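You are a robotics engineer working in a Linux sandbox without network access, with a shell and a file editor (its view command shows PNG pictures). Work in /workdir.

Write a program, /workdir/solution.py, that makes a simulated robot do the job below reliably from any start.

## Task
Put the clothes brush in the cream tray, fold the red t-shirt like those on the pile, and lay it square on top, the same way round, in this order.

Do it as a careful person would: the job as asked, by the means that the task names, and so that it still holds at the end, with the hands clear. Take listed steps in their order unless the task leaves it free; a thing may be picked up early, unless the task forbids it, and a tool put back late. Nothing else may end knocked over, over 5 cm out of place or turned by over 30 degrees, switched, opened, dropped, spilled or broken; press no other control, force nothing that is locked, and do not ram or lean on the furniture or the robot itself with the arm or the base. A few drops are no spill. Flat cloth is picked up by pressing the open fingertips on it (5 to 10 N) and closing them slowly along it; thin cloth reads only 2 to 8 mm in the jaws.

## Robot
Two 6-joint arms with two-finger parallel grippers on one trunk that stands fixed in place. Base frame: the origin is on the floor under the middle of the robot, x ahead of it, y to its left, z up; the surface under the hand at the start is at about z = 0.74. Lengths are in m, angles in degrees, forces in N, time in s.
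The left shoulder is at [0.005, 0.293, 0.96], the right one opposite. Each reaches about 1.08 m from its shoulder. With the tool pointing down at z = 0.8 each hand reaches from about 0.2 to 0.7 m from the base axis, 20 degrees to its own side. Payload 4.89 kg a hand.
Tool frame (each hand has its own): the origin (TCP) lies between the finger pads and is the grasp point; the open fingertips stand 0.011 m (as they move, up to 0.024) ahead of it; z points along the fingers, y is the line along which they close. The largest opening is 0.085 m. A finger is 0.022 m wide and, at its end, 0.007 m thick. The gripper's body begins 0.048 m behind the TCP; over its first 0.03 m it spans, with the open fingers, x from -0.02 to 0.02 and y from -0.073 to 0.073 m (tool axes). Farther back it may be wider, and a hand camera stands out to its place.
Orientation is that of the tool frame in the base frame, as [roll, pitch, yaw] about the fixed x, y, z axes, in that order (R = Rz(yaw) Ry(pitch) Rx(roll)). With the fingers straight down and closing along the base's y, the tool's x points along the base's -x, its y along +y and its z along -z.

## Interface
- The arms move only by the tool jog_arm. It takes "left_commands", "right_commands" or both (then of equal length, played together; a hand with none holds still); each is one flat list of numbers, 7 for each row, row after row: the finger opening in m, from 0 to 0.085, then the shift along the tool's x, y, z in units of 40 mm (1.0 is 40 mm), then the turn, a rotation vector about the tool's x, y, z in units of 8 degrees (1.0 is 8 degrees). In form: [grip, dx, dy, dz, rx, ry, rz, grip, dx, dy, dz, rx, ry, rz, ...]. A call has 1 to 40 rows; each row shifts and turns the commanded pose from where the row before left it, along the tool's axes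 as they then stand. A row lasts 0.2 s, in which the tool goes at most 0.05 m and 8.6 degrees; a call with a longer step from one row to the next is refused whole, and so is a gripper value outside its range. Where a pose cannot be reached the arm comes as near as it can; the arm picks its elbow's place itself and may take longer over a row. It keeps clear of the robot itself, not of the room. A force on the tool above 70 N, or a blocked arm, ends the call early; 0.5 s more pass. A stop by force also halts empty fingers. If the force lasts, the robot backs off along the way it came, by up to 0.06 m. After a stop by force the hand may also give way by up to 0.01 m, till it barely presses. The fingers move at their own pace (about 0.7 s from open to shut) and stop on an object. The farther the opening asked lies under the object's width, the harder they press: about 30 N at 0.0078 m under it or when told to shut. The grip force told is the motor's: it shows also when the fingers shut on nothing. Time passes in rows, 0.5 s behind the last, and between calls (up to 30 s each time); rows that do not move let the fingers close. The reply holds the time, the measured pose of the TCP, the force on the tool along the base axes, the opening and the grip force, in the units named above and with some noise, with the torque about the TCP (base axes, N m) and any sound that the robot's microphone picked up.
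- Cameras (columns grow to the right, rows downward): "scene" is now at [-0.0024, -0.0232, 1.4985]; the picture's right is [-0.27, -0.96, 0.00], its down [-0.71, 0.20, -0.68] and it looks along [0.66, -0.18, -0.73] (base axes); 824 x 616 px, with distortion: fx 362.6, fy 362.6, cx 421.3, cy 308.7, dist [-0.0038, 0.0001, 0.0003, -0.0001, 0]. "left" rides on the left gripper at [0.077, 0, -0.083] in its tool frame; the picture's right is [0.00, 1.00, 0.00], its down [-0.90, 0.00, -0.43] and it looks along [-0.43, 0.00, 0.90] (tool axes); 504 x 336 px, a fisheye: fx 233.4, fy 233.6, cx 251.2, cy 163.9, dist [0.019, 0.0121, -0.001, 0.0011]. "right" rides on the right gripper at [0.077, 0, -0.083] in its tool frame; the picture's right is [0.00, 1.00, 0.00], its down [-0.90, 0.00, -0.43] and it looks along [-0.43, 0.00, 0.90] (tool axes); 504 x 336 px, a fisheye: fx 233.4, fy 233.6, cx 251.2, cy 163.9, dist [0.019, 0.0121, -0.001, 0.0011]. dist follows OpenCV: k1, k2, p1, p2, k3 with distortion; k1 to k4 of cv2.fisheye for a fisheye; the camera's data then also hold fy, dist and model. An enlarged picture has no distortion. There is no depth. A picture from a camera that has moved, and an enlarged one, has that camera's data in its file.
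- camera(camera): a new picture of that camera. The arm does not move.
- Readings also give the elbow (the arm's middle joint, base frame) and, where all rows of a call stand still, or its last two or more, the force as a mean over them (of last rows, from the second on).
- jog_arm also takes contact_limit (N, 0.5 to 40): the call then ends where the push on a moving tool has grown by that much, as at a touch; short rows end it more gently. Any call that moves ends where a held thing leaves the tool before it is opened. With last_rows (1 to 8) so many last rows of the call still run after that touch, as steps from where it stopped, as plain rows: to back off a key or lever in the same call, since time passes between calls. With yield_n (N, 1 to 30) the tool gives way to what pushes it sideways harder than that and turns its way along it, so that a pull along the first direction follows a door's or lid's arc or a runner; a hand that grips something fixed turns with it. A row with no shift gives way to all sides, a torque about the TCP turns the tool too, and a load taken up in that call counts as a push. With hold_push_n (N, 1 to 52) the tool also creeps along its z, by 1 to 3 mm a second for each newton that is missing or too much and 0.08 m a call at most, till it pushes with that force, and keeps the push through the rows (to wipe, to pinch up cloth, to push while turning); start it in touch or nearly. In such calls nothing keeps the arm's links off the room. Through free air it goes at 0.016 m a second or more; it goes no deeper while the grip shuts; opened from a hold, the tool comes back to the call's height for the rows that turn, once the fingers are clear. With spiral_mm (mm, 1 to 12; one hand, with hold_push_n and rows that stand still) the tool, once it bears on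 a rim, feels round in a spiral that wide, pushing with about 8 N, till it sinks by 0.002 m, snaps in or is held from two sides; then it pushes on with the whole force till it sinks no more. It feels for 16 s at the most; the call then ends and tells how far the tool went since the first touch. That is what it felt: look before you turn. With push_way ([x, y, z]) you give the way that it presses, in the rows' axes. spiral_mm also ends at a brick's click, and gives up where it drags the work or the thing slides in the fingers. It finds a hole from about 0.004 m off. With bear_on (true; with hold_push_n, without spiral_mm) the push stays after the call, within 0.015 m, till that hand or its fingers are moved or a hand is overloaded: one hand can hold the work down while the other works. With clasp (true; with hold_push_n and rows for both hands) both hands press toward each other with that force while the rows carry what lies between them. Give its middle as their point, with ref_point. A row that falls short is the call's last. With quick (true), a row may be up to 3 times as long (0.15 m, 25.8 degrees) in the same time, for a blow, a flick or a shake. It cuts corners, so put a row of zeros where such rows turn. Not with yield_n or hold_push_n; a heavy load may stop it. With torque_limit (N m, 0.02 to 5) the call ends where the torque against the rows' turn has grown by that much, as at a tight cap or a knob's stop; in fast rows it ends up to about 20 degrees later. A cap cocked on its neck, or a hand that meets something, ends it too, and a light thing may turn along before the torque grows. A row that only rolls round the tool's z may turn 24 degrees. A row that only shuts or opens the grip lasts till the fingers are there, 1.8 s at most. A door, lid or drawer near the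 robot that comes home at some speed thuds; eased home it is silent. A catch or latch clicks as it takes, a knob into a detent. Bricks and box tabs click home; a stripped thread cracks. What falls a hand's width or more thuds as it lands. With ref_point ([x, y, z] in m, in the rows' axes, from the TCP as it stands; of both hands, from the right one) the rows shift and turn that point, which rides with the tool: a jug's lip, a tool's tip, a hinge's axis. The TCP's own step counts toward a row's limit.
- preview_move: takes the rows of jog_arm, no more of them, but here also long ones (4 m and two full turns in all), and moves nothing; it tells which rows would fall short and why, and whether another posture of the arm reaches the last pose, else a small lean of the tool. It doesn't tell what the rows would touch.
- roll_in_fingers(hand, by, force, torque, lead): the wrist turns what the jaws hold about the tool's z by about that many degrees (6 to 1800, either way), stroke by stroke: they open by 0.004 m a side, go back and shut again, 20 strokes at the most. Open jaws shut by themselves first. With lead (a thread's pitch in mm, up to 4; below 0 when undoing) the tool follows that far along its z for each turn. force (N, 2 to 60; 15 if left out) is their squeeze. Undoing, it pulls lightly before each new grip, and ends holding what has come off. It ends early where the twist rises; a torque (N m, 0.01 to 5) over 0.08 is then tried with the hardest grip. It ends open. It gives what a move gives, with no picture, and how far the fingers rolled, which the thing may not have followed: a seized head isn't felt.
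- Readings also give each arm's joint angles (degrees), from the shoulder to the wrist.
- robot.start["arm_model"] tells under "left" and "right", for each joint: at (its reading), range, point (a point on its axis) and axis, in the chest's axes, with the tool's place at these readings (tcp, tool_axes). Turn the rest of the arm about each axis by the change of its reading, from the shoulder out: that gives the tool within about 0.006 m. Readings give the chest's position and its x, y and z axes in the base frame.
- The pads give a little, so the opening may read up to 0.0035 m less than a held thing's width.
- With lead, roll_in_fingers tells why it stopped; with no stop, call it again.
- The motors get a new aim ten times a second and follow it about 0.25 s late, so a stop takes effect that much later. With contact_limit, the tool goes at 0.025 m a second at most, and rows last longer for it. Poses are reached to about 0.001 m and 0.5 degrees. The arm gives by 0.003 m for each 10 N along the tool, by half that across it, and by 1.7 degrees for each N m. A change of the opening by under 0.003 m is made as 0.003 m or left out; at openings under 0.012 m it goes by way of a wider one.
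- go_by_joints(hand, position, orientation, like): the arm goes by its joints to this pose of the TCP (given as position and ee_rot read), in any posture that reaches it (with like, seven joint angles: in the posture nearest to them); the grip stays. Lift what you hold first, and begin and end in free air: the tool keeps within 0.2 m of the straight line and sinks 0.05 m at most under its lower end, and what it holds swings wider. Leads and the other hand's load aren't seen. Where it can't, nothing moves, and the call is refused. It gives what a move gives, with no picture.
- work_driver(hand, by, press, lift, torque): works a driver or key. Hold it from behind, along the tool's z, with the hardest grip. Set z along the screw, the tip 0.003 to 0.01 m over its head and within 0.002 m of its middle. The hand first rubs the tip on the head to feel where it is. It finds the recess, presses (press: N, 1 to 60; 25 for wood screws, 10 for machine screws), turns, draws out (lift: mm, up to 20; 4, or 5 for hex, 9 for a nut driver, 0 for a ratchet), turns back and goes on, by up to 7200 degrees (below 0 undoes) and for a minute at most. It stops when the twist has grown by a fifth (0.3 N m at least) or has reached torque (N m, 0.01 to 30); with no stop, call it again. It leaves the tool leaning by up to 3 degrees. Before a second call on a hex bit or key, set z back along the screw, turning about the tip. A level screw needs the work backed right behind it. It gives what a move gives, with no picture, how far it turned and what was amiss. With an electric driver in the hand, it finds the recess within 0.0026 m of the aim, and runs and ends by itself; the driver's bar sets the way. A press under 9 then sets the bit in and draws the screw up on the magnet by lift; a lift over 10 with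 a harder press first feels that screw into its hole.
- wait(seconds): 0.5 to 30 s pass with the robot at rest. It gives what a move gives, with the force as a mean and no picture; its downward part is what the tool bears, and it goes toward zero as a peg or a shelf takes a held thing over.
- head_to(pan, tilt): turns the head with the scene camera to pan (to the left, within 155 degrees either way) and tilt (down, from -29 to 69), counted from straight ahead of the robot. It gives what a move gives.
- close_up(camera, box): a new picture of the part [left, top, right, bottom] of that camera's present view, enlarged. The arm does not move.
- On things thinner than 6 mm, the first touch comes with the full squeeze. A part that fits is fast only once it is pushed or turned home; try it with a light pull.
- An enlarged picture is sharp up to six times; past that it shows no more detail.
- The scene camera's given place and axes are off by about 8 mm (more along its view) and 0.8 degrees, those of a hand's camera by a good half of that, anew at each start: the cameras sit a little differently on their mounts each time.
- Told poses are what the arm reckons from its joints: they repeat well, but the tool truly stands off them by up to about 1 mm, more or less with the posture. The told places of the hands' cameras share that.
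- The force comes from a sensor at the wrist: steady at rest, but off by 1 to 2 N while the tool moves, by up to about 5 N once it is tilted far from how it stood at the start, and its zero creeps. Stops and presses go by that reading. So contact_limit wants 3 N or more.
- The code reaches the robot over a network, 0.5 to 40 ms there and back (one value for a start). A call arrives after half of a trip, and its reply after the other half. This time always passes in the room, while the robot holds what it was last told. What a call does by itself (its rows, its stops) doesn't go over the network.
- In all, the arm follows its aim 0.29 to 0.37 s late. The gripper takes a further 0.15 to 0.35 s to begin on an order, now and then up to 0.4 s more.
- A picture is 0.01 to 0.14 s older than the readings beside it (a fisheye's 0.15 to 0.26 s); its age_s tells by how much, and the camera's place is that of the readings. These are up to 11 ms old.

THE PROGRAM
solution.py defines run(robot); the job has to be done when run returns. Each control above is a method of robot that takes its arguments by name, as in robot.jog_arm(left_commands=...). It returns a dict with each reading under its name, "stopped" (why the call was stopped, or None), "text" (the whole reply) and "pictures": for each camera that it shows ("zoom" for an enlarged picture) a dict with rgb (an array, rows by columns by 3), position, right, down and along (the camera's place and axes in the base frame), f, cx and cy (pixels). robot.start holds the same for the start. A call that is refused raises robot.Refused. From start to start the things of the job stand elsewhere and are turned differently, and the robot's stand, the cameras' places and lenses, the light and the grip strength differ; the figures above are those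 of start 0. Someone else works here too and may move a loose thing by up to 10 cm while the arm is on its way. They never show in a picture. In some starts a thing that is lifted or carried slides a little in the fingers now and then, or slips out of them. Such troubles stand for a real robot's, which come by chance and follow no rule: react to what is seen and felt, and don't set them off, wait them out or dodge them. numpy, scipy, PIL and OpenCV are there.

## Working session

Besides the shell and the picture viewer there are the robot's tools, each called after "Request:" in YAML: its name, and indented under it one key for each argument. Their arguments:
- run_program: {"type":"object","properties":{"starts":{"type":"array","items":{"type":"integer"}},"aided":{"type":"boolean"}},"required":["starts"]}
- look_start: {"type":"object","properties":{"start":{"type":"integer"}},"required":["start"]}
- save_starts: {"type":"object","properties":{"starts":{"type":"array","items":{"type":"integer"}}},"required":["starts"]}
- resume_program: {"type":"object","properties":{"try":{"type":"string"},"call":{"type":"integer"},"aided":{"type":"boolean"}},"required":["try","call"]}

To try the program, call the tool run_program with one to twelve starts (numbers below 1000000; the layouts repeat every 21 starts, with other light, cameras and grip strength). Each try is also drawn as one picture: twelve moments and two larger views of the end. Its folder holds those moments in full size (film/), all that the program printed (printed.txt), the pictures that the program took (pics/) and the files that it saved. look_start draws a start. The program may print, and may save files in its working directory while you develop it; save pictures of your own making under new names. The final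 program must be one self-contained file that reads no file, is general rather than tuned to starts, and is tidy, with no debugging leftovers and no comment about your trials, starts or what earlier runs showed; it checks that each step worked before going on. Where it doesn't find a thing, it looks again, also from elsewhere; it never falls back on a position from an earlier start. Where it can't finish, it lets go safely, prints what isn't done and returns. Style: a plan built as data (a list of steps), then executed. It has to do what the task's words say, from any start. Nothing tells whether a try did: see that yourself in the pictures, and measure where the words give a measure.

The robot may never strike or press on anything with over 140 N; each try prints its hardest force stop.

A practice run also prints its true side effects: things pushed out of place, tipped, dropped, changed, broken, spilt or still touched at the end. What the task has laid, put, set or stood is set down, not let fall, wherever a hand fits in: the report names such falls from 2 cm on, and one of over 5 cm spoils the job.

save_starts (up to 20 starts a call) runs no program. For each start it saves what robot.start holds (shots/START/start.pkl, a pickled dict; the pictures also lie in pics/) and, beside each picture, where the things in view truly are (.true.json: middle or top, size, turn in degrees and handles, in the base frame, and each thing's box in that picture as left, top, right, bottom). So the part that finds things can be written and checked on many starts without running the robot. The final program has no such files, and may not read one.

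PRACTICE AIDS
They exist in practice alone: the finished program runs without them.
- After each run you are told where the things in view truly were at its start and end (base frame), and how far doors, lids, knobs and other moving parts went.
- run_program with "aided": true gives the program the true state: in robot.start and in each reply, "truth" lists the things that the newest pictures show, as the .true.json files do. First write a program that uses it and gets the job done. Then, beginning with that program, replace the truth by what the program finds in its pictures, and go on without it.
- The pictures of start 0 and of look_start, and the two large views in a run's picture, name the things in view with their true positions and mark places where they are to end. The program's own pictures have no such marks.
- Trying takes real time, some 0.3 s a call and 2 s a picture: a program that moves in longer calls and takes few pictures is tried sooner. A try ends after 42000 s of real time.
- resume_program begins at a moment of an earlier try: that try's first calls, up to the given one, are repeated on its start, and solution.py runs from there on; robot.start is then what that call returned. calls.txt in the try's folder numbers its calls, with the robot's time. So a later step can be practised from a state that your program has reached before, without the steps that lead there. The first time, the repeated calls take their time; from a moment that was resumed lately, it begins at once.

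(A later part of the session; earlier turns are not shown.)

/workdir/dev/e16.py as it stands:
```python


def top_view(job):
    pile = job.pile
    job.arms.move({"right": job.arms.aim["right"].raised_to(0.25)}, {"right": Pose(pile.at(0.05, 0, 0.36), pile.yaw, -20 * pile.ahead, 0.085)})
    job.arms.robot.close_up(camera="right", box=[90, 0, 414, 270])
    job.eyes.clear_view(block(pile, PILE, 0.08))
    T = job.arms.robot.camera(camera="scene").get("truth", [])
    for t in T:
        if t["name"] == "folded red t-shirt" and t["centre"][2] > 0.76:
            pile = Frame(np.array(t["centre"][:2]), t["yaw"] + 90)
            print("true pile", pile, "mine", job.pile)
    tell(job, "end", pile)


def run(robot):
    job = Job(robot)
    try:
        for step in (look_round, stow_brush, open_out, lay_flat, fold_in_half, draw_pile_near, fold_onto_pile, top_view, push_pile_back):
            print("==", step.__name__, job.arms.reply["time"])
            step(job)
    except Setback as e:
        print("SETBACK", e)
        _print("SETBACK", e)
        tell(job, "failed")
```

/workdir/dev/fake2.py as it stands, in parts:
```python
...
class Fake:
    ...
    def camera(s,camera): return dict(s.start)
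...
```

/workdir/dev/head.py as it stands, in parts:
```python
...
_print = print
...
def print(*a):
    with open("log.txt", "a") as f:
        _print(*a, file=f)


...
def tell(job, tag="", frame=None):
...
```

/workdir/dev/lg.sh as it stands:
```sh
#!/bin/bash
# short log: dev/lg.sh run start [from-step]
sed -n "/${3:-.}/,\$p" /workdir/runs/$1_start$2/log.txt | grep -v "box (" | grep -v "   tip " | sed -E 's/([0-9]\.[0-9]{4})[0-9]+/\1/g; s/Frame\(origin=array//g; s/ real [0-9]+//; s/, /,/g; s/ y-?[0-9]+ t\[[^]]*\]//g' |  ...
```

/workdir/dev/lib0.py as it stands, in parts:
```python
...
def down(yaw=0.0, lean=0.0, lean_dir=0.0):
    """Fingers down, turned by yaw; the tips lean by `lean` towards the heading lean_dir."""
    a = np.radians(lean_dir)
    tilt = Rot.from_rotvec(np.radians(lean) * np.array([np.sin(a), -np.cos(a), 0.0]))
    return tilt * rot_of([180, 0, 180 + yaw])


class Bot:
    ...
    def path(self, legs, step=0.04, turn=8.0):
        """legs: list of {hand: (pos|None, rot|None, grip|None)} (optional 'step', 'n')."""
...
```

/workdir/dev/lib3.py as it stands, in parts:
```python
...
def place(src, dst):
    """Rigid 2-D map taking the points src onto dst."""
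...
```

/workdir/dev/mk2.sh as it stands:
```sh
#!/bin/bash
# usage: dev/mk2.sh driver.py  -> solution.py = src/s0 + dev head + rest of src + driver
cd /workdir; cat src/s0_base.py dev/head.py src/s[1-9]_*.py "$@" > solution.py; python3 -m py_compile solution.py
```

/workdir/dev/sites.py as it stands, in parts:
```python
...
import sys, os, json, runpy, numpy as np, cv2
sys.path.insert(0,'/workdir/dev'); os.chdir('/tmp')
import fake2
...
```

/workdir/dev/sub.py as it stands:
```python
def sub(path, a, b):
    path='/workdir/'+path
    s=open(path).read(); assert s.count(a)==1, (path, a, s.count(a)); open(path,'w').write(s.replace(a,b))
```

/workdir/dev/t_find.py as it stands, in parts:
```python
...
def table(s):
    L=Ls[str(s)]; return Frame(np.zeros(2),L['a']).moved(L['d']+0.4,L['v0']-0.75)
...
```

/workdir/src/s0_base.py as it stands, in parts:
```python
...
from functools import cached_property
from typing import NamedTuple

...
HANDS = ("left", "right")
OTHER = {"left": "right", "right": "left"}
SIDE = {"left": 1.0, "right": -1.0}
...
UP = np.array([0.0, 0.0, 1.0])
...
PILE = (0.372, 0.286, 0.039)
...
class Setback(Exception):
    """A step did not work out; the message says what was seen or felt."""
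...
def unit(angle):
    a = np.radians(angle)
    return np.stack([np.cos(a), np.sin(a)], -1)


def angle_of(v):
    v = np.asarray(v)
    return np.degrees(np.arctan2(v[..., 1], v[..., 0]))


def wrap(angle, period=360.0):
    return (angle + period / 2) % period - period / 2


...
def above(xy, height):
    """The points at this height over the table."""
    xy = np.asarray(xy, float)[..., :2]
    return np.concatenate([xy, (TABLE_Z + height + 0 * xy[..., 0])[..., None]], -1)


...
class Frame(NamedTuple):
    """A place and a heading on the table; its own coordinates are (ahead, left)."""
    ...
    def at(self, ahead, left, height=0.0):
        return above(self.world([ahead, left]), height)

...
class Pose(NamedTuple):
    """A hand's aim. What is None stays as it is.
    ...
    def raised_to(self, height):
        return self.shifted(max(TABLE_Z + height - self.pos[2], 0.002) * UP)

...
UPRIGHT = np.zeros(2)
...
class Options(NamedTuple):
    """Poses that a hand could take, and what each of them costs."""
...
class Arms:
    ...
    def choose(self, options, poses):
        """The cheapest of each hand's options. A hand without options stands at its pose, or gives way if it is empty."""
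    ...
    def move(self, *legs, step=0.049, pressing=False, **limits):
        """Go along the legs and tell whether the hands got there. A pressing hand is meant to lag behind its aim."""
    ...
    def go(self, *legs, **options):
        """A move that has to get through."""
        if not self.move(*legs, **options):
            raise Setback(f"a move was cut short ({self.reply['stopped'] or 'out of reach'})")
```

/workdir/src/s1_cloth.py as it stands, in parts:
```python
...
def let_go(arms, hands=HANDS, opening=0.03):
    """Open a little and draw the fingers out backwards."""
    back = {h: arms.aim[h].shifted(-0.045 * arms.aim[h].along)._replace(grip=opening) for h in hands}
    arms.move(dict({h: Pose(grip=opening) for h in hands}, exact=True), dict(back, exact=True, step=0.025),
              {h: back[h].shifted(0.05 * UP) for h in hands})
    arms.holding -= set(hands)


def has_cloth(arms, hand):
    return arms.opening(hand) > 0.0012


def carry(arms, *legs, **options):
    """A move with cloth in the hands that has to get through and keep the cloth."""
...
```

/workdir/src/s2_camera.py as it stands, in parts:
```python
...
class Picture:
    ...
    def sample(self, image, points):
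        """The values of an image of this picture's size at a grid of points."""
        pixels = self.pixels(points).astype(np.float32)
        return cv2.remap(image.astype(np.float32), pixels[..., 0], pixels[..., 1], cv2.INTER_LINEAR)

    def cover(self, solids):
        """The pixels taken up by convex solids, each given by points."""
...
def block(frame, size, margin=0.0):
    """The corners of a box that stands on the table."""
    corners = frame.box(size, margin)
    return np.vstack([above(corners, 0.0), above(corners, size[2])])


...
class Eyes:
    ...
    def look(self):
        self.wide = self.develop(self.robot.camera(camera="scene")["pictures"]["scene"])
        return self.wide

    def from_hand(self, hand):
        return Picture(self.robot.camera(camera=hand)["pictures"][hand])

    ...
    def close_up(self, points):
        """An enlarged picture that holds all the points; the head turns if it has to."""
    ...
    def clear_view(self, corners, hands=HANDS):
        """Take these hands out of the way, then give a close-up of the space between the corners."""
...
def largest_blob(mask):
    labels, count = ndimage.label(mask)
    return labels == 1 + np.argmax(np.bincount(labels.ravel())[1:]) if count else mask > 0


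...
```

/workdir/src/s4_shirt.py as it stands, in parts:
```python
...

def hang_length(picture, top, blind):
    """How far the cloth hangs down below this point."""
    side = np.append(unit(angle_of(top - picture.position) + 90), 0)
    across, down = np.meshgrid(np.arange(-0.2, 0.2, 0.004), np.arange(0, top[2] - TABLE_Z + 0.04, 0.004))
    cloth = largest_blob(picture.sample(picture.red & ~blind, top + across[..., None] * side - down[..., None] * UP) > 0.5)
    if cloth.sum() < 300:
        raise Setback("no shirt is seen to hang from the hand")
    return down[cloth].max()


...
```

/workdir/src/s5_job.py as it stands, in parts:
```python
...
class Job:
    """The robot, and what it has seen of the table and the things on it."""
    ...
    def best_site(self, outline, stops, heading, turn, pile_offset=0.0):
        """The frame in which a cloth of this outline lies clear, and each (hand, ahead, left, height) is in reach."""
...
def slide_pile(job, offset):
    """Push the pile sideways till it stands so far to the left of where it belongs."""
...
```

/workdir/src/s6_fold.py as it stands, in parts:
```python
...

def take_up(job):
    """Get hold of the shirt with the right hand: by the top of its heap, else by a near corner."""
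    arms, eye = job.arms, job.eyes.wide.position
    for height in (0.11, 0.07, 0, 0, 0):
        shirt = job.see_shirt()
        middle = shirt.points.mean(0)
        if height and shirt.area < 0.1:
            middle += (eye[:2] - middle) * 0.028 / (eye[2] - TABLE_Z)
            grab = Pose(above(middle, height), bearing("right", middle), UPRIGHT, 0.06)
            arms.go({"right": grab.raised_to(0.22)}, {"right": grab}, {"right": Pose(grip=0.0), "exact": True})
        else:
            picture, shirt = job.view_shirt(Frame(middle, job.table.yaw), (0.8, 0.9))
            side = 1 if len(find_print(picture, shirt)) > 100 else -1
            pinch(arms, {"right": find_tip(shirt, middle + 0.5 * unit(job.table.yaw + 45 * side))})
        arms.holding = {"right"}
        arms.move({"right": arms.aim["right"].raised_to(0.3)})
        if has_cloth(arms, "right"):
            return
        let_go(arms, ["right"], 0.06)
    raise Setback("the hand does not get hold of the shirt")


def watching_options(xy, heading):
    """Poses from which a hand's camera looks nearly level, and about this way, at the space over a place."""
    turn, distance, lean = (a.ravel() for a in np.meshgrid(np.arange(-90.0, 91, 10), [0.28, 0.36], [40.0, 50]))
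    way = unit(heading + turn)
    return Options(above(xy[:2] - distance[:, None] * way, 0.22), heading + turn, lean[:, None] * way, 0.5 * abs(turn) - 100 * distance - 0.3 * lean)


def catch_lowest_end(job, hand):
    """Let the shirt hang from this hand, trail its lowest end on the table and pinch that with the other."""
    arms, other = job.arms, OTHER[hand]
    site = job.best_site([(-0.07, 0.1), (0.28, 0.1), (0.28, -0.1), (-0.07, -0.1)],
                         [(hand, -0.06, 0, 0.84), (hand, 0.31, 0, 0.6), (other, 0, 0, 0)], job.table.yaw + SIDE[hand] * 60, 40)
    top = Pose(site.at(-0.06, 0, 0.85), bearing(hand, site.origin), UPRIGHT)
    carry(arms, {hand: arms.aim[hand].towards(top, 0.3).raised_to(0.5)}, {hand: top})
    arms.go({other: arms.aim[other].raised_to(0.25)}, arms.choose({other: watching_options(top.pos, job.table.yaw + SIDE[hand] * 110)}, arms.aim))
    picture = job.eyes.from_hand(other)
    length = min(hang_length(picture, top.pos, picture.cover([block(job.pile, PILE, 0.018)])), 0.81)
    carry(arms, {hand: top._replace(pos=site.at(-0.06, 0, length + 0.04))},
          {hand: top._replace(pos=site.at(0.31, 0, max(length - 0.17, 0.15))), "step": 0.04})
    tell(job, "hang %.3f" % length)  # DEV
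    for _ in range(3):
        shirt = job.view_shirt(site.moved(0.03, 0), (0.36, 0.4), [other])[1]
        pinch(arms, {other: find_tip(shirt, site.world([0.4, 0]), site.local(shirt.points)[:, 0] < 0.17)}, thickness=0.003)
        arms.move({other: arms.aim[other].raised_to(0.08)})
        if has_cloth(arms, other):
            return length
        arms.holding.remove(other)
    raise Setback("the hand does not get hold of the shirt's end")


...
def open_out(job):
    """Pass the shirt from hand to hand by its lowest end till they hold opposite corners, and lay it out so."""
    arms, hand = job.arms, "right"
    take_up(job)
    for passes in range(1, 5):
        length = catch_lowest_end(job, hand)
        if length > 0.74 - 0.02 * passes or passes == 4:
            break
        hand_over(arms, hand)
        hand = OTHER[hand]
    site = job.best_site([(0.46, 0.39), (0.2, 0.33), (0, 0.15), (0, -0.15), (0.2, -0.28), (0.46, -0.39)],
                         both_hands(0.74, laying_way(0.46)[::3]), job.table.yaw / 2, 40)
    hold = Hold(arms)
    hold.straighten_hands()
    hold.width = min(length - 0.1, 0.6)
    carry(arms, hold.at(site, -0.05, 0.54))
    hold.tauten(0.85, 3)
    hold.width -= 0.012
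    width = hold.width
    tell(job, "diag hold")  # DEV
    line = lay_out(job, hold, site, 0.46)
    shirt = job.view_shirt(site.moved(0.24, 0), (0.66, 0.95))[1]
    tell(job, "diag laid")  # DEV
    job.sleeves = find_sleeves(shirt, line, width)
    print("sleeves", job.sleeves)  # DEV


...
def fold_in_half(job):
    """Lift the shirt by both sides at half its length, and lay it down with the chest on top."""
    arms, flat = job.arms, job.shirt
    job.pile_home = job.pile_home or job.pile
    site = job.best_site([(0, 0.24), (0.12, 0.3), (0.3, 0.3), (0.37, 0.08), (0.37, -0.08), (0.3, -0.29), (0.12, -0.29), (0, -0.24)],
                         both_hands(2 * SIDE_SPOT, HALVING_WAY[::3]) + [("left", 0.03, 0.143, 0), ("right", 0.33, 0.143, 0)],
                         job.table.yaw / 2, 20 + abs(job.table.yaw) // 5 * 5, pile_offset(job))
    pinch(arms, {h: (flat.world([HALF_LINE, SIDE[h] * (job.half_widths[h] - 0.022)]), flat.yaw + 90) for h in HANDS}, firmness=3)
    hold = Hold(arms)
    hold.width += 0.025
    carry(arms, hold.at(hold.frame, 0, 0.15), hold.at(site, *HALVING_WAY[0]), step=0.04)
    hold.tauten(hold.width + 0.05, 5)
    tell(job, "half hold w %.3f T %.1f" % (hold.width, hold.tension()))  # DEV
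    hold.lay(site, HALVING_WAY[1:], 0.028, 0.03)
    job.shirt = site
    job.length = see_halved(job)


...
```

```bash
cd /workdir && cat > /tmp/ed.py <<'EOF'
import sys; sys.path.insert(0,'/workdir/dev')
from sub import sub
sub('src/s6_fold.py','''def watching_options(xy, heading):
    """Poses from which a hand's camera looks nearly level, and about this way, at the space over a place."""
    turn, distance, lean = (a.ravel() for a in np.meshgrid(np.arange(-90.0, 91, 10), [0.28, 0.36], [40.0, 50]))
    way = unit(heading + turn)
    return Options(above(xy[:2] - distance[:, None] * way, 0.22), heading + turn, lean[:, None] * way, 0.5 * abs(turn) - 100 * distance - 0.3 * lean)
''','''def watching_options(job, hand, xy):
    """Poses from which this hand's camera looks level at the space over a place, and past the pile."""
    turn, distance, lean = (a.ravel() for a in np.meshgrid(np.arange(20.0, 151, 10), [0.28, 0.36], [60.0, 70]))
    yaw = job.table.yaw - SIDE[hand] * turn
    before_pile = np.maximum(35 - abs(wrap(yaw - angle_of(job.pile.origin - xy))), 0)
    return Options(above(xy - distance[:, None] * unit(yaw), 0.22), yaw, lean[:, None] * unit(yaw), 0.2 * turn + 3 * before_pile - 100 * distance - 0.3 * lean)


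def measure_hang(job, hand):
    """How far the shirt hangs down from this hand: roughly as the head sees it, then as the other hand does."""
    arms, other, pile = job.arms, OTHER[hand], block(job.pile, PILE, 0.018)
    top = arms.aim[hand]
    rough = hang_length(job.eyes.look(), top.pos, pile) or 0.5
    top = top._replace(pos=above(top.pos, min(rough + 0.15, 0.85)))
    watch = arms.choose({other: watching_options(job, other, top.pos[:2])}, {hand: top, other: Pose(grip=0.085)})
    carry(arms, {other: arms.aim[other].raised_to(0.22)}, {hand: top, **watch})
    print("rough %.3f" % rough, watch)  # DEV
    return min(hang_length(job.eyes.from_hand(other), top.pos, pile) or rough, 0.81)
''')
sub('src/s6_fold.py','''    arms.go({other: arms.aim[other].raised_to(0.25)}, arms.choose({other: watching_options(top.pos, job.table.yaw + SIDE[hand] * 110)}, arms.aim))
    picture = job.eyes.from_hand(other)
    length = min(hang_length(picture, top.pos, picture.cover([block(job.pile, PILE, 0.018)])), 0.81)
''','''    length = measure_hang(job, hand)
''')
sub('src/s4_shirt.py','''def hang_length(picture, top, blind):
    """How far the cloth hangs down below this point."""
''','''def hang_length(picture, top, pile):
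    """How far the cloth hangs down below this point; None if the picture doesn't show it."""
''')
sub('src/s4_shirt.py','''    cloth = largest_blob(picture.sample(picture.red & ~blind, top + across[..., None] * side - down[..., None] * UP) > 0.5)
    if cloth.sum() < 300:
        raise Setback("no shirt is seen to hang from the hand")
    return down[cloth].max()
''','''    cloth = largest_blob(picture.sample(picture.red & ~picture.cover([pile]), top + across[..., None] * side - down[..., None] * UP) > 0.5)
    return down[cloth].max() if cloth.sum() > 200 else None
''')
EOF
python3 /tmp/ed.py && sh dev/mk2.sh dev/e16.py && python3 dev/sites.py 3 4 5 6 8 9 11 13 0 && grep -h rough /tmp/log{3,4,5,6,8,9,11,13,0}.txt | cut -c1-200
```

```text
3 t 146 site 6|hang|site 12|hang|site 52|diag|diag|site 26|sleeve|flat|site 166|half|halved|push right 0.140 82.5 30.0 cost 4|side|first|push right -0.140 -97.5 30.0 cost 4 {}
4 t 149 site 12|hang|site 14|hang|site 48|diag|diag|site 48|sleeve|flat|site 60|half|halved|push right 0.330 89.5 20.0 cost 17|side|first|push right -0.330 -90.5 5.0 cost 32 {}
5 t 130 site 10|hang|site 1|hang|site 23|diag|diag|site 12|sleeve|flat|site 41|half|halved|side|first {}
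6 t 143 site 28|hang|site 19|hang|site 243|diag|diag|site 129|sleeve|flat|site 262|half|halved|push right 0.080 82.5 30.0 cost 4|side|first|push right -0.080 -97.5 30.0 cost 4 {}
8 t 144 site 8|hang|site 7|hang|site 26|diag|diag|site 20|sleeve|flat|site 54|half|halved|push right 0.130 93.5 30.0 cost 4|side|first|push left -0.130 -86.5 30.0 cost 4 {}
9 t 147 site 10|hang|site 8|hang|site 17|diag|diag|site 29|sleeve|flat|site 43|half|halved|push right 0.180 72.5 5.0 cost 28|side|first|push right -0.180 -107.5 5.0 cost 30 {}
11 t 153 site 20|hang|site 13|hang|site 182|diag|diag|site 164|sleeve|flat|site 202|half|halved|push right 0.260 -66.5 0.0 cost 80|side|first|!!{'arms': 1}|push right -0.260 113.5 30.0 cost 4 {'arms': 1}
13 t 145 site 10|hang|site 10|hang|site 76|diag|diag|site 29|sleeve|flat|site 129|half|halved|push right 0.150 74.5 30.0 cost 3|side|first|push right -0.150 -105.5 10.0 cost 24 {}
0 t 153 site 2|hang|site 24|hang|site 33|diag|diag|site 25|sleeve|flat|site 61|half|halved|push right 0.390 -83.5 5.0 cost 29|side|first|push right -0.390 -83.5 30.0 cost 4 {}
rough 0.600 {'left': Pose(pos=array([0.737, 0.333, 0.96 ]), yaw=-122.0, tilt=array([-31.795, -50.883]), grip=0.085)}
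rough 0.780 {'right': Pose(pos=array([ 0.395, -0.502,  0.96 ]), yaw=68.0, tilt=array([22.476, 55.631]), grip=0.085)}
rough 0.600 {'left': Pose(pos=array([0.714, 0.319, 0.96 ]), yaw=-104.75, tilt=array([-17.822, -67.693]), grip=0.085)}
rough 0.780 {'right': Pose(pos=array([ 0.483, -0.431,  0.96 ]), yaw=65.25, tilt=array([29.306, 63.57 ]), grip=0.085)}
rough 0.600 {'left': Pose(pos=array([0.597, 0.452, 0.96 ]), yaw=-110.75, tilt=array([-21.257, -56.108]), grip=0.085)}
rough 0.780 {'right': Pose(pos=array([ 0.57 , -0.224,  0.96 ]), yaw=99.25, tilt=array([-11.252,  69.09 ]), grip=0.085)}
rough 0.600 {'left': Pose(pos=array([0.786, 0.324, 0.96 ]), yaw=-115.25, tilt=array([-25.594, -54.267]), grip=0.085)}
rough 0.780 {'right': Pose(pos=array([ 0.586, -0.406,  0.96 ]), yaw=74.75, tilt=array([18.412, 67.535]), grip=0.085)}
rough 0.600 {'left': Pose(pos=array([0.616, 0.443, 0.96 ]), yaw=-105.5, tilt=array([-16.034, -57.818]), grip=0.085)}
rough 0.780 {'right': Pose(pos=array([ 0.449, -0.383,  0.96 ]), yaw=74.5, tilt=array([18.707, 67.454]), grip=0.085)}
rough 0.600 {'left': Pose(pos=array([0.702, 0.402, 0.96 ]), yaw=-109.25, tilt=array([-19.781, -56.645]), grip=0.085)}
rough 0.780 {'right': Pose(pos=array([ 0.512, -0.398,  0.96 ]), yaw=80.75, tilt=array([11.252, 69.09 ]), grip=0.085)}
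rough 0.600 {'left': Pose(pos=array([0.742, 0.435, 0.96 ]), yaw=-102.25, tilt=array([-14.852, -68.406]), grip=0.085)}
rough 0.780 {'right': Pose(pos=array([ 0.649, -0.325,  0.96 ]), yaw=87.75, tilt=array([ 2.748, 69.946]), grip=0.085)}
rough 0.600 {'left': Pose(pos=array([0.702, 0.421, 0.96 ]), yaw=-110.0, tilt=array([-20.521, -56.382]), grip=0.085)}
rough 0.780 {'right': Pose(pos=array([ 0.455, -0.42 ,  0.96 ]), yaw=70.0, tilt=array([23.941, 65.778]), grip=0.085)}
rough 0.600 {'left': Pose(pos=array([0.635, 0.231, 0.96 ]), yaw=-107.0, tilt=array([-20.466, -66.941]), grip=0.085)}
rough 0.780 {'right': Pose(pos=array([ 0.369, -0.509,  0.96 ]), yaw=63.0, tilt=array([27.239, 53.46 ]), grip=0.085)}
```

```bash
cd /workdir && cat > src/s7_plan.py <<'EOF'


# ---------------------------------------------------------------- the plan

class Step(NamedTuple):
    """What is to be done, how, and from which step on to try again after a setback (None: from this one)."""
    aim: str
    do: Callable
    again: Callable = None


PLAN = [
    Step("find the table, the tray and the pile", look_round),
    Step("put the brush in the tray", stow_brush),
    Step("make room beside the pile", make_room),
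    Step("open the shirt out", open_out),
    Step("lay it flat, face up", lay_flat, again=open_out),
    Step("fold it in half", fold_in_half, again=open_out),
    Step("bring the pile within reach of both hands", draw_pile_near),
    Step("fold the shirt's sides under and lay it on the pile", fold_onto_pile, again=make_room),
    Step("push the pile back to its place", push_pile_back),
]
MOST_SETBACKS = 8


def run(robot):
    job, index, setbacks = Job(robot), 0, 0
    while index < len(PLAN):
        step = PLAN[index]
        print("==", step.do.__name__, job.arms.reply["time"])  # DEV
        try:
            step.do(job)
            index += 1
        except (Setback, robot.Refused) as setback:
            print(f"Could not {step.aim}: {setback}")
            _print("SETBACK", step.do.__name__, setback), tell(job, "failed")  # DEV
            set_down(job)
            index = [s.do for s in PLAN].index(step.again or step.do)
            setbacks += 1
            if setbacks == MOST_SETBACKS:
                print("Not done:", "; ".join(s.aim for s in PLAN[index:]))
                return
    print("The brush is in the tray, and the shirt lies folded on the pile.")
EOF
cat > /tmp/ed.py <<'EOF'
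import sys; sys.path.insert(0,'/workdir/dev')
from sub import sub
sub('src/s0_base.py','from typing import NamedTuple','from typing import Callable, NamedTuple')
sub('src/s6_fold.py','''        if length > 0.74 - 0.02 * passes or passes == 4:
''','''        if passes > 1 and length > 0.74 - 0.02 * passes or passes == 4:
''')
sub('src/s6_fold.py','''    job.pile_home = job.pile_home or job.pile
''','')
sub('src/s6_fold.py','''def take_up(job):
''','''def make_room(job):
    slide_pile(job, 0.0)


def set_down(job):
    """Lower the shirt, if a hand holds it, onto the free part of the table; then let go and lift the hands."""
    arms = job.arms
    arms.holding = {h for h in arms.holding if has_cloth(arms, h)}
    if arms.holding:
        site = job.best_site(0.15 * unit(np.arange(0, 360, 45)), [(h, 0, 0, 0.7) for h in HANDS], 0, 0)
        spread = 0.15 * (len(arms.holding) - 1)
        arms.move({h: arms.aim[h].raised_to(0.5) for h in arms.holding},
                  *({h: Pose(site.at(0, SIDE[h] * spread, height), 0.0, UPRIGHT) for h in arms.holding} for height in (0.75, 0.06)))
        let_go(arms, list(arms.holding), 0.06)
    arms.move({h: arms.aim[h].raised_to(0.25) for h in HANDS})


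def take_up(job):
''')
EOF
python3 /tmp/ed.py
cat > dev/e19.py <<'EOF'


def top_view(job):
    pile = job.pile
    job.arms.move({"right": job.arms.aim["right"].raised_to(0.25)}, {"right": Pose(pile.at(0.05, 0, 0.36), pile.yaw, -20 * pile.ahead, 0.085)})
    job.arms.robot.close_up(camera="right", box=[90, 0, 414, 270])
    job.eyes.clear_view(block(pile, PILE, 0.08))
    T = job.arms.robot.camera(camera="scene").get("truth", [])
    for t in T:
        if t["name"] == "folded red t-shirt" and t["centre"][2] > 0.76:
            pile = Frame(np.array(t["centre"][:2]), t["yaw"] + 90)
            print("true pile", pile, "mine", job.pile)
    tell(job, "end", pile)


PLAN.insert(-1, Step("photo", top_view))
MOST_SETBACKS = 2
EOF
sh dev/mk2.sh dev/e19.py && python3 dev/sites.py 3 8
```

```text
3 t 146 site 6|hang|site 12|hang|site 52|diag|diag|site 26|sleeve|flat|site 166|half|halved|push right 0.140 82.5 30.0 cost 4|side|first|push right -0.140 -97.5 30.0 cost 4 {}
8 t 144 site 8|hang|site 7|hang|site 26|diag|diag|site 20|sleeve|flat|site 54|half|halved|push right 0.130 93.5 30.0 cost 4|side|first|push left -0.130 -86.5 30.0 cost 4 {}
```

Request:
run_program:
  starts: [8,13,3,4,5,6]
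  aided: true

```text
start 8: the program ran to its end; ended at 338 s after 194 calls; force stops 0; side effects: none; picture: runs/025_start8/film.png
truly, at the start (base frame, m): clothes brush middle [0.658, -0.372, 0.794], turned -76.0 degrees; staff tray top [0.553, 0.391, 0.744], turned -86.0 degrees; red t-shirt middle [0.704, 0.03, 0.781], its own corners (two of the hem, then the upper outer ends) [[0.578, 0.097, 0.742], [0.707, 0.048, 0.741], [0.606, -0.031, 0.743], [0.649, 0.12, 0.741]], the middle of its top edge [0.841, -0.003, 0.749], 13% lying open; folded red t-shirt middle [0.702, -0.436, 0.769], turned -87.0 degrees; folded red t-shirt middle [0.72, -0.444, 0.749], turned -89.0 degrees; cream tray middle [0.553, 0.391, 0.751], turned -86.0 degrees
truly, at the end (base frame, m): clothes brush middle [0.555, 0.395, 0.759], turned -86.0 degrees; staff tray top [0.553, 0.391, 0.744], turned -86.0 degrees; red t-shirt middle [0.921, 0.065, 0.747], its own corners (two of the hem, then the upper outer ends) [[0.628, 0.319, 0.754], [0.555, -0.139, 0.742], [1.035, -0.259, 0.751], [1.094, 0.364, 0.752]], the middle of its top edge [0.996, 0.055, 0.746], 73% lying open; cream tray middle [0.553, 0.391, 0.751], turned -86.0 degrees; folded red t-shirt middle [0.702, -0.436, 0.769], turned -87.0 degrees; folded red t-shirt middle [0.72, -0.444, 0.749], turned -89.0 degrees
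SETBACK fold_in_half the left hand has lost the shirt
SETBACK lay_flat the shirt lies face down

start 13: the program ran to its end; ended at 239 s after 134 calls; force stops 0; side effects: none; picture: runs/025_start13/film.png
truly, at the start (base frame, m): clothes brush middle [0.743, -0.393, 0.794], turned -95.0 degrees; staff tray top [0.651, 0.353, 0.744], turned -91.0 degrees; red t-shirt middle [0.703, -0.018, 0.781], its own corners (two of the hem, then the upper outer ends) [[0.576, 0.047, 0.742], [0.706, 0.001, 0.741], [0.606, -0.08, 0.743], [0.647, 0.071, 0.741]], the middle of its top edge [0.84, -0.049, 0.749], 13% lying open; cream tray middle [0.651, 0.353, 0.751], turned -91.0 degrees
truly, at the end (base frame, m): clothes brush middle [0.648, 0.354, 0.759], turned -90.0 degrees; staff tray top [0.651, 0.353, 0.744], turned -91.0 degrees; red t-shirt middle [0.718, -0.474, 0.79], its own corners (two of the hem, then the upper outer ends) [[0.855, -0.434, 0.787], [0.77, -0.491, 0.784], [0.799, -0.433, 0.78], [0.788, -0.542, 0.785]], the middle of its top edge [0.927, -0.515, 0.781], 32% lying open; cream tray middle [0.651, 0.353, 0.751], turned -91.0 degrees

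start 3: the program ran to its end; ended at 344 s after 188 calls; force stops 0; side effects: none; picture: runs/025_start3/film.png
truly, at the start (base frame, m): clothes brush middle [0.614, -0.428, 0.794], turned -87.0 degrees; staff tray top [0.578, 0.265, 0.744], turned -92.0 degrees; red t-shirt middle [0.72, -0.159, 0.781], its own corners (two of the hem, then the upper outer ends) [[0.579, -0.14, 0.742], [0.717, -0.141, 0.741], [0.649, -0.25, 0.743], [0.638, -0.094, 0.741]], the middle of its top edge [0.86, -0.144, 0.749], 13% lying open; folded red t-shirt middle [0.646, -0.5, 0.769], turned -98.0 degrees; cream tray middle [0.578, 0.265, 0.751], turned -92.0 degrees; folded red t-shirt middle [0.661, -0.514, 0.749], turned -100.0 degrees
truly, at the end (base frame, m): clothes brush middle [0.575, 0.268, 0.759], turned -91.0 degrees; staff tray top [0.578, 0.265, 0.744], turned -92.0 degrees; red t-shirt middle [0.848, -0.085, 0.746], its own corners (two of the hem, then the upper outer ends) [[0.498, -0.328, 0.744], [0.517, 0.141, 0.742], [1.052, 0.185, 0.763], [0.955, -0.324, 0.762]], the middle of its top edge [0.956, -0.082, 0.746], 77% lying open; cream tray middle [0.578, 0.265, 0.751], turned -92.0 degrees
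SETBACK fold_in_half a move with the shirt was cut short (out of reach)
SETBACK lay_flat the shirt lies face down

start 4: the program ran to its end; ended at 280 s after 155 calls; force stops 0; side effects: none; picture: runs/025_start4/film.png
truly, at the start (base frame, m): clothes brush middle [0.791, -0.489, 0.794], turned -80.0 degrees; staff tray top [0.623, 0.334, 0.744], turned -85.0 degrees; red t-shirt middle [0.784, -0.099, 0.781], its own corners (two of the hem, then the upper outer ends) [[0.641, -0.106, 0.742], [0.777, -0.082, 0.741], [0.73, -0.202, 0.743], [0.691, -0.049, 0.741]], the middle of its top edge [0.919, -0.059, 0.749], 13% lying open; cream tray middle [0.623, 0.334, 0.751], turned -85.0 degrees
truly, at the end (base frame, m): clothes brush middle [0.634, 0.336, 0.759], turned -85.0 degrees; staff tray top [0.623, 0.334, 0.744], turned -85.0 degrees; red t-shirt middle [0.808, -0.57, 0.79], its own corners (two of the hem, then the upper outer ends) [[0.923, -0.483, 0.786], [0.863, -0.584, 0.784], [0.876, -0.526, 0.78], [0.896, -0.616, 0.785]], the middle of its top edge [0.969, -0.577, 0.781], 30% lying open; cream tray middle [0.623, 0.334, 0.751], turned -85.0 degrees

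start 5: the program ran to its end; ended at 222 s after 124 calls; force stops 0; side effects: none; picture: runs/025_start5/film.png
truly, at the start (base frame, m): clothes brush middle [0.608, -0.27, 0.794], turned -90.0 degrees; staff tray top [0.552, 0.564, 0.744], turned -91.0 degrees; red t-shirt middle [0.681, 0.138, 0.781], its own corners (two of the hem, then the upper outer ends) [[0.538, 0.15, 0.742], [0.677, 0.156, 0.741], [0.614, 0.044, 0.743], [0.595, 0.2, 0.741]], the middle of its top edge [0.819, 0.161, 0.749], 13% lying open; cream tray middle [0.552, 0.564, 0.751], turned -91.0 degrees; folded red t-shirt middle [0.635, -0.343, 0.769], turned -101.0 degrees; folded red t-shirt middle [0.649, -0.353, 0.749], turned -104.0 degrees
truly, at the end (base frame, m): clothes brush middle [0.553, 0.566, 0.759], turned -90.0 degrees; staff tray top [0.552, 0.564, 0.744], turned -91.0 degrees; red t-shirt middle [0.605, -0.337, 0.792], its own corners (two of the hem, then the upper outer ends) [[0.75, -0.283, 0.785], [0.665, -0.305, 0.79], [0.698, -0.28, 0.78], [0.67, -0.401, 0.786]], the middle of its top edge [0.807, -0.383, 0.781], 30% lying open; folded red t-shirt middle [0.635, -0.343, 0.769], turned -101.0 degrees; folded red t-shirt middle [0.649, -0.353, 0.749], turned -104.0 degrees

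start 6: the program ran to its end; ended at 333 s after 181 calls; force stops 1, the hardest at 75 N; side effects: none; picture: runs/025_start6/film.png
truly, at the start (base frame, m): clothes brush middle [0.698, -0.329, 0.794], turned -87.0 degrees; staff tray top [0.748, 0.369, 0.744], turned -96.0 degrees; red t-shirt middle [0.818, 0.013, 0.781], its own corners (two of the hem, then the upper outer ends) [[0.721, 0.118, 0.742], [0.827, 0.029, 0.741], [0.705, -0.012, 0.743], [0.796, 0.116, 0.741]], the middle of its top edge [0.936, -0.064, 0.749], 13% lying open; cream tray middle [0.748, 0.369, 0.751], turned -96.0 degrees; folded red t-shirt middle [0.728, -0.401, 0.769], turned -98.0 degrees; folded red t-shirt middle [0.744, -0.414, 0.749], turned -101.0 degrees
truly, at the end (base frame, m): clothes brush middle [0.753, 0.372, 0.759], turned -95.0 degrees; staff tray top [0.748, 0.369, 0.744], turned -96.0 degrees; red t-shirt middle [0.922, 0.028, 0.746], its own corners (two of the hem, then the upper outer ends) [[0.582, -0.169, 0.747], [0.59, 0.286, 0.742], [1.063, 0.313, 0.763], [1.045, -0.257, 0.779]], the middle of its top edge [1.011, 0.025, 0.748], 73% lying open; cream tray middle [0.748, 0.369, 0.751], turned -96.0 degrees; folded red t-shirt middle [0.719, -0.408, 0.769], turned -94.0 degrees; folded red t-shirt middle [0.744, -0.415, 0.749], turned -97.0 degrees
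SETBACK fold_in_half a move with the shirt was cut short (stopped in row 24 (right hand): the force on the tool passed its limit at 75 N (the readings are from after the stop); the commanded pose is now the measured one)
SETBACK lay_flat the shirt lies face down
```

```bash
cd /workdir && mkdir -p data/025 && for s in 8 13 3 4 5 6; do mkdir -p data/025/$s; cp -r runs/025_start$s/pics runs/025_start$s/log.txt runs/025_start$s/calls.txt data/025/$s/; done; sh dev/lg.sh 025 8 "== open_out" | sed -E 's/\| l .*//' | grep -v "^rough" | W=200 cut -c1-220
```

```text
== open_out 58.2
   site 7 ([0.561,0.023]),yaw=-56.0)
hang 0.500 t 81.6 
     truth [[0.683,-0.293,0.766],[0.755,-0.296,0.859],[0.673,-0.164,0.741],[0.486,-0.023,0.743],[0.731,-0.08,0.742]] 0.22 1.078 
pinch {'left': (-11,0,'z 0.0010',4.9,0.0043,16.0)} 89.0
   site 7 ([0.577,0.009]),yaw=64.0)
hang 0.764 t 104.4 
     truth [[0.715,0.342,0.774],[0.548,-0.033,0.742],[0.709,0.137,0.741],[0.713,0.295,1.306],[0.749,0.332,0.96]] 0.17 1.326 
pinch {'right': (60,0,'z 0.0010',5.4,0.0036,5.8)} 110.6
   site 26 ([0.572,0.069]),yaw=2.0)
taut 0.776 T 2.5 119.5
diag hold t 119.5 
     truth [[0.51,-0.013,0.984],[0.512,-0.309,1.256],[0.563,-0.069,0.83],[0.494,0.456,1.255],[0.538,0.283,0.941]] 0.15 1.279 
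diag laid t 129.5 
     truth [[0.781,0.001,0.749],[1.039,-0.288,0.757],[0.667,-0.066,0.742],[1.019,0.459,0.755],[0.766,0.291,0.742]] 0.62 0.775 
   fit 0.025 shift -0.075 [ 0.55  -0.316] [0.068 0.228] [[-0.4089,-0.0316],[-0.0773,0.3619]] seen [0.05  0.116 0.176 0.367 0.357 0.342 0.316 0.283 0.218 0.074]
sleeves {'left': (array([1.022,0.437]),-65.9012),'right': (array([0.7  ,0.042]),-4.9498)}
== lay_flat 129.5
   site 21 ([0.454,0.045]),yaw=2.0)
pinch {'left': (-56,40,'z 0.0010',7.6,0.006,6.5),'right': (-5,0,'z 0.0010',5.4,0.0036,26.5)} 136.5
taut 0.522 T 2.9 143.7
sleeve hold t 143.7 
     truth [[0.385,0.241,0.842],[0.415,-0.2,0.824],[0.327,-0.226,1.286],[0.325,0.301,1.385],[0.314,0.014,1.305]] 0.16 1.404 
flat laid t 154.5 
     truth [[0.569,0.258,0.742],[0.563,-0.199,0.742],[0.996,-0.215,0.761],[1.031,0.333,0.78],[0.98,0.037,0.746]] 0.74 0.797 
   squared ([0.556,0.044]),yaw=-2.8864) edge [ 0.009  0.003  0.001 -0.001 -0.003 -0.002 -0.001 -0.001  0.001  0.   ] sides [[0.221,0.228,0.231,0.234,0.2360,0.2380],[0.245,0.241,0.2360,0.229,0.223,0.218]]
print 143 [[0.3939,0.4030,0.4105],[-0.0098,0.0221,0.0499]]
== fold_in_half 154.5
   site 53 ([0.486,0.018]),yaw=2.0)
pinch {'left': (-93,0,'z -0.0010',4.5,0.0048,3.8),'right': (87,0,'z -0.0006',6.4,0.0053,5.8)} 162.2
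taut 0.486 T -0.0 167.2
half hold w 0.486 T -0.0 t 167.2 
     truth [[0.939,-0.156,0.742],[0.946,-0.352,0.919],[0.995,-0.352,0.961],[0.957,-0.01,0.741],[1.034,-0.355,0.761]] 0.12 1.16 
Could not fold it in half: the left hand has lost the shirt
failed t 172.7 
     truth [[0.918,-0.155,0.741],[0.718,-0.224,0.741],[0.661,-0.289,0.744],[0.954,-0.014,0.741],[0.9,-0.318,0.75]] 0.27 0.814 
   site 4 ([0.588,0.055]),yaw=0)
== open_out 188.2
   site 7 ([0.561,0.023]),yaw=-56.0)
hang 0.584 t 210.3 
     truth [[0.585,-0.095,0.762],[0.63,-0.243,0.93],[0.711,-0.331,0.873],[0.652,-0.001,0.741],[0.667,-0.239,0.742]] 0.14 1.153 
pinch {'left': (-45,0,'z -0.0001',6.3,0.0053,11.4)} 218.8
   site 7 ([0.577,0.009]),yaw=64.0)
hang 0.576 t 235.3 
     truth [[0.703,-0.012,0.768],[0.571,0.015,0.741],[0.49,0.041,0.741],[0.693,0.311,1.078],[0.709,0.272,0.862]] 0.19 1.146 
pinch {'right': (59,0,'z 0.0041',7.5,0.0065,19.4)} 245.5
   site 7 ([0.561,0.023]),yaw=-56.0)
hang 0.572 t 261.9 
     truth [[0.61,-0.127,0.742],[0.704,-0.292,0.961],[0.679,-0.225,1.062],[0.644,0.127,0.763],[0.614,-0.2,0.804]] 0.19 1.14 
pinch {'left': (-104,0,'z 0.0010',4.4,0.006,12.9)} 268.0
   site 7 ([0.577,0.009]),yaw=64.0)
hang 0.732 t 284.1 
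     truth [[0.678,0.263,0.77],[0.645,0.018,0.743],[0.744,0.084,0.745],[0.706,0.295,1.282],[0.642,0.231,1.006]] 0.12 1.308 
pinch {'right': (41,0,'z -0.0002',6.5,0.0029,27.1)} 291.4
   site 26 ([0.572,0.069]),yaw=2.0)
taut 0.706 T 2.9 299.8
diag hold t 299.8 
     truth [[0.515,-0.043,1.029],[0.515,-0.289,1.271],[0.533,-0.01,0.801],[0.497,0.419,1.262],[0.57,0.318,0.981]] 0.14 1.287 
diag laid t 310.2 
     truth [[0.846,-0.012,0.749],[1.059,-0.274,0.76],[0.638,0.018,0.741],[1.016,0.417,0.777],[0.827,0.345,0.742]] 0.59 0.792 
   fit 0.029 shift -0.068 [ 0.572 -0.279] [0.022 0.195] [[-0.4156,0.0334],[-0.0370,0.3455]] seen [0.026 0.094 0.149 0.326 0.392 0.372 0.35  0.308 0.255 0.022]
sleeves {'left': (array([1.055,0.427]),-39.8352),'right': (array([0.682,0.11 ]),-14.9087)}
== lay_flat 310.2
   site 21 ([0.454,0.045]),yaw=2.0)
pinch {'left': (-40,40,'z 0.0005',6.8,0.0053,26.4),'right': (-15,0,'z 0.0000',5.9,0.0041,26.6)} 319.1
taut 0.530 T 2.9 326.6
sleeve hold t 326.6 
     truth [[0.386,0.285,0.878],[0.432,-0.16,0.823],[0.333,-0.232,1.298],[0.327,0.302,1.387],[0.342,0.024,1.285]] 0.13 1.41 
flat laid t 337.3 
     truth [[0.628,0.319,0.754],[0.555,-0.139,0.742],[1.035,-0.259,0.751],[1.094,0.364,0.752],[0.996,0.055,0.746]] 0.73 0.786 
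   squared ([0.585,0.098]),yaw=-7.5203) edge [ 0.     0.001 -0.001  0.    -0.002  0.    -0.001  0.001  0.004  0.006] sides [[0.227,0.232,0.231,0.233,0.2350,0.2360],[0.2360,0.2360,0.234,0.23,0.228,0.224]]
print 33 [[0.4035,0.4072,0.4110],[-0.0059,0.0140,0.0458]]
Could not lay it flat,face up: the shirt lies face down
failed t 337.3 
     truth [[0.628,0.319,0.754],[0.555,-0.139,0.742],[1.035,-0.259,0.751],[1.094,0.364,0.752],[0.996,0.055,0.746]] 0.73 0.786 
Not done: open the shirt out; lay it flat,face up; fold it in half; bring the pile within reach of both hands; fold the shirt's sides under and lay it on the pile; photo; push the pile back to its place
```

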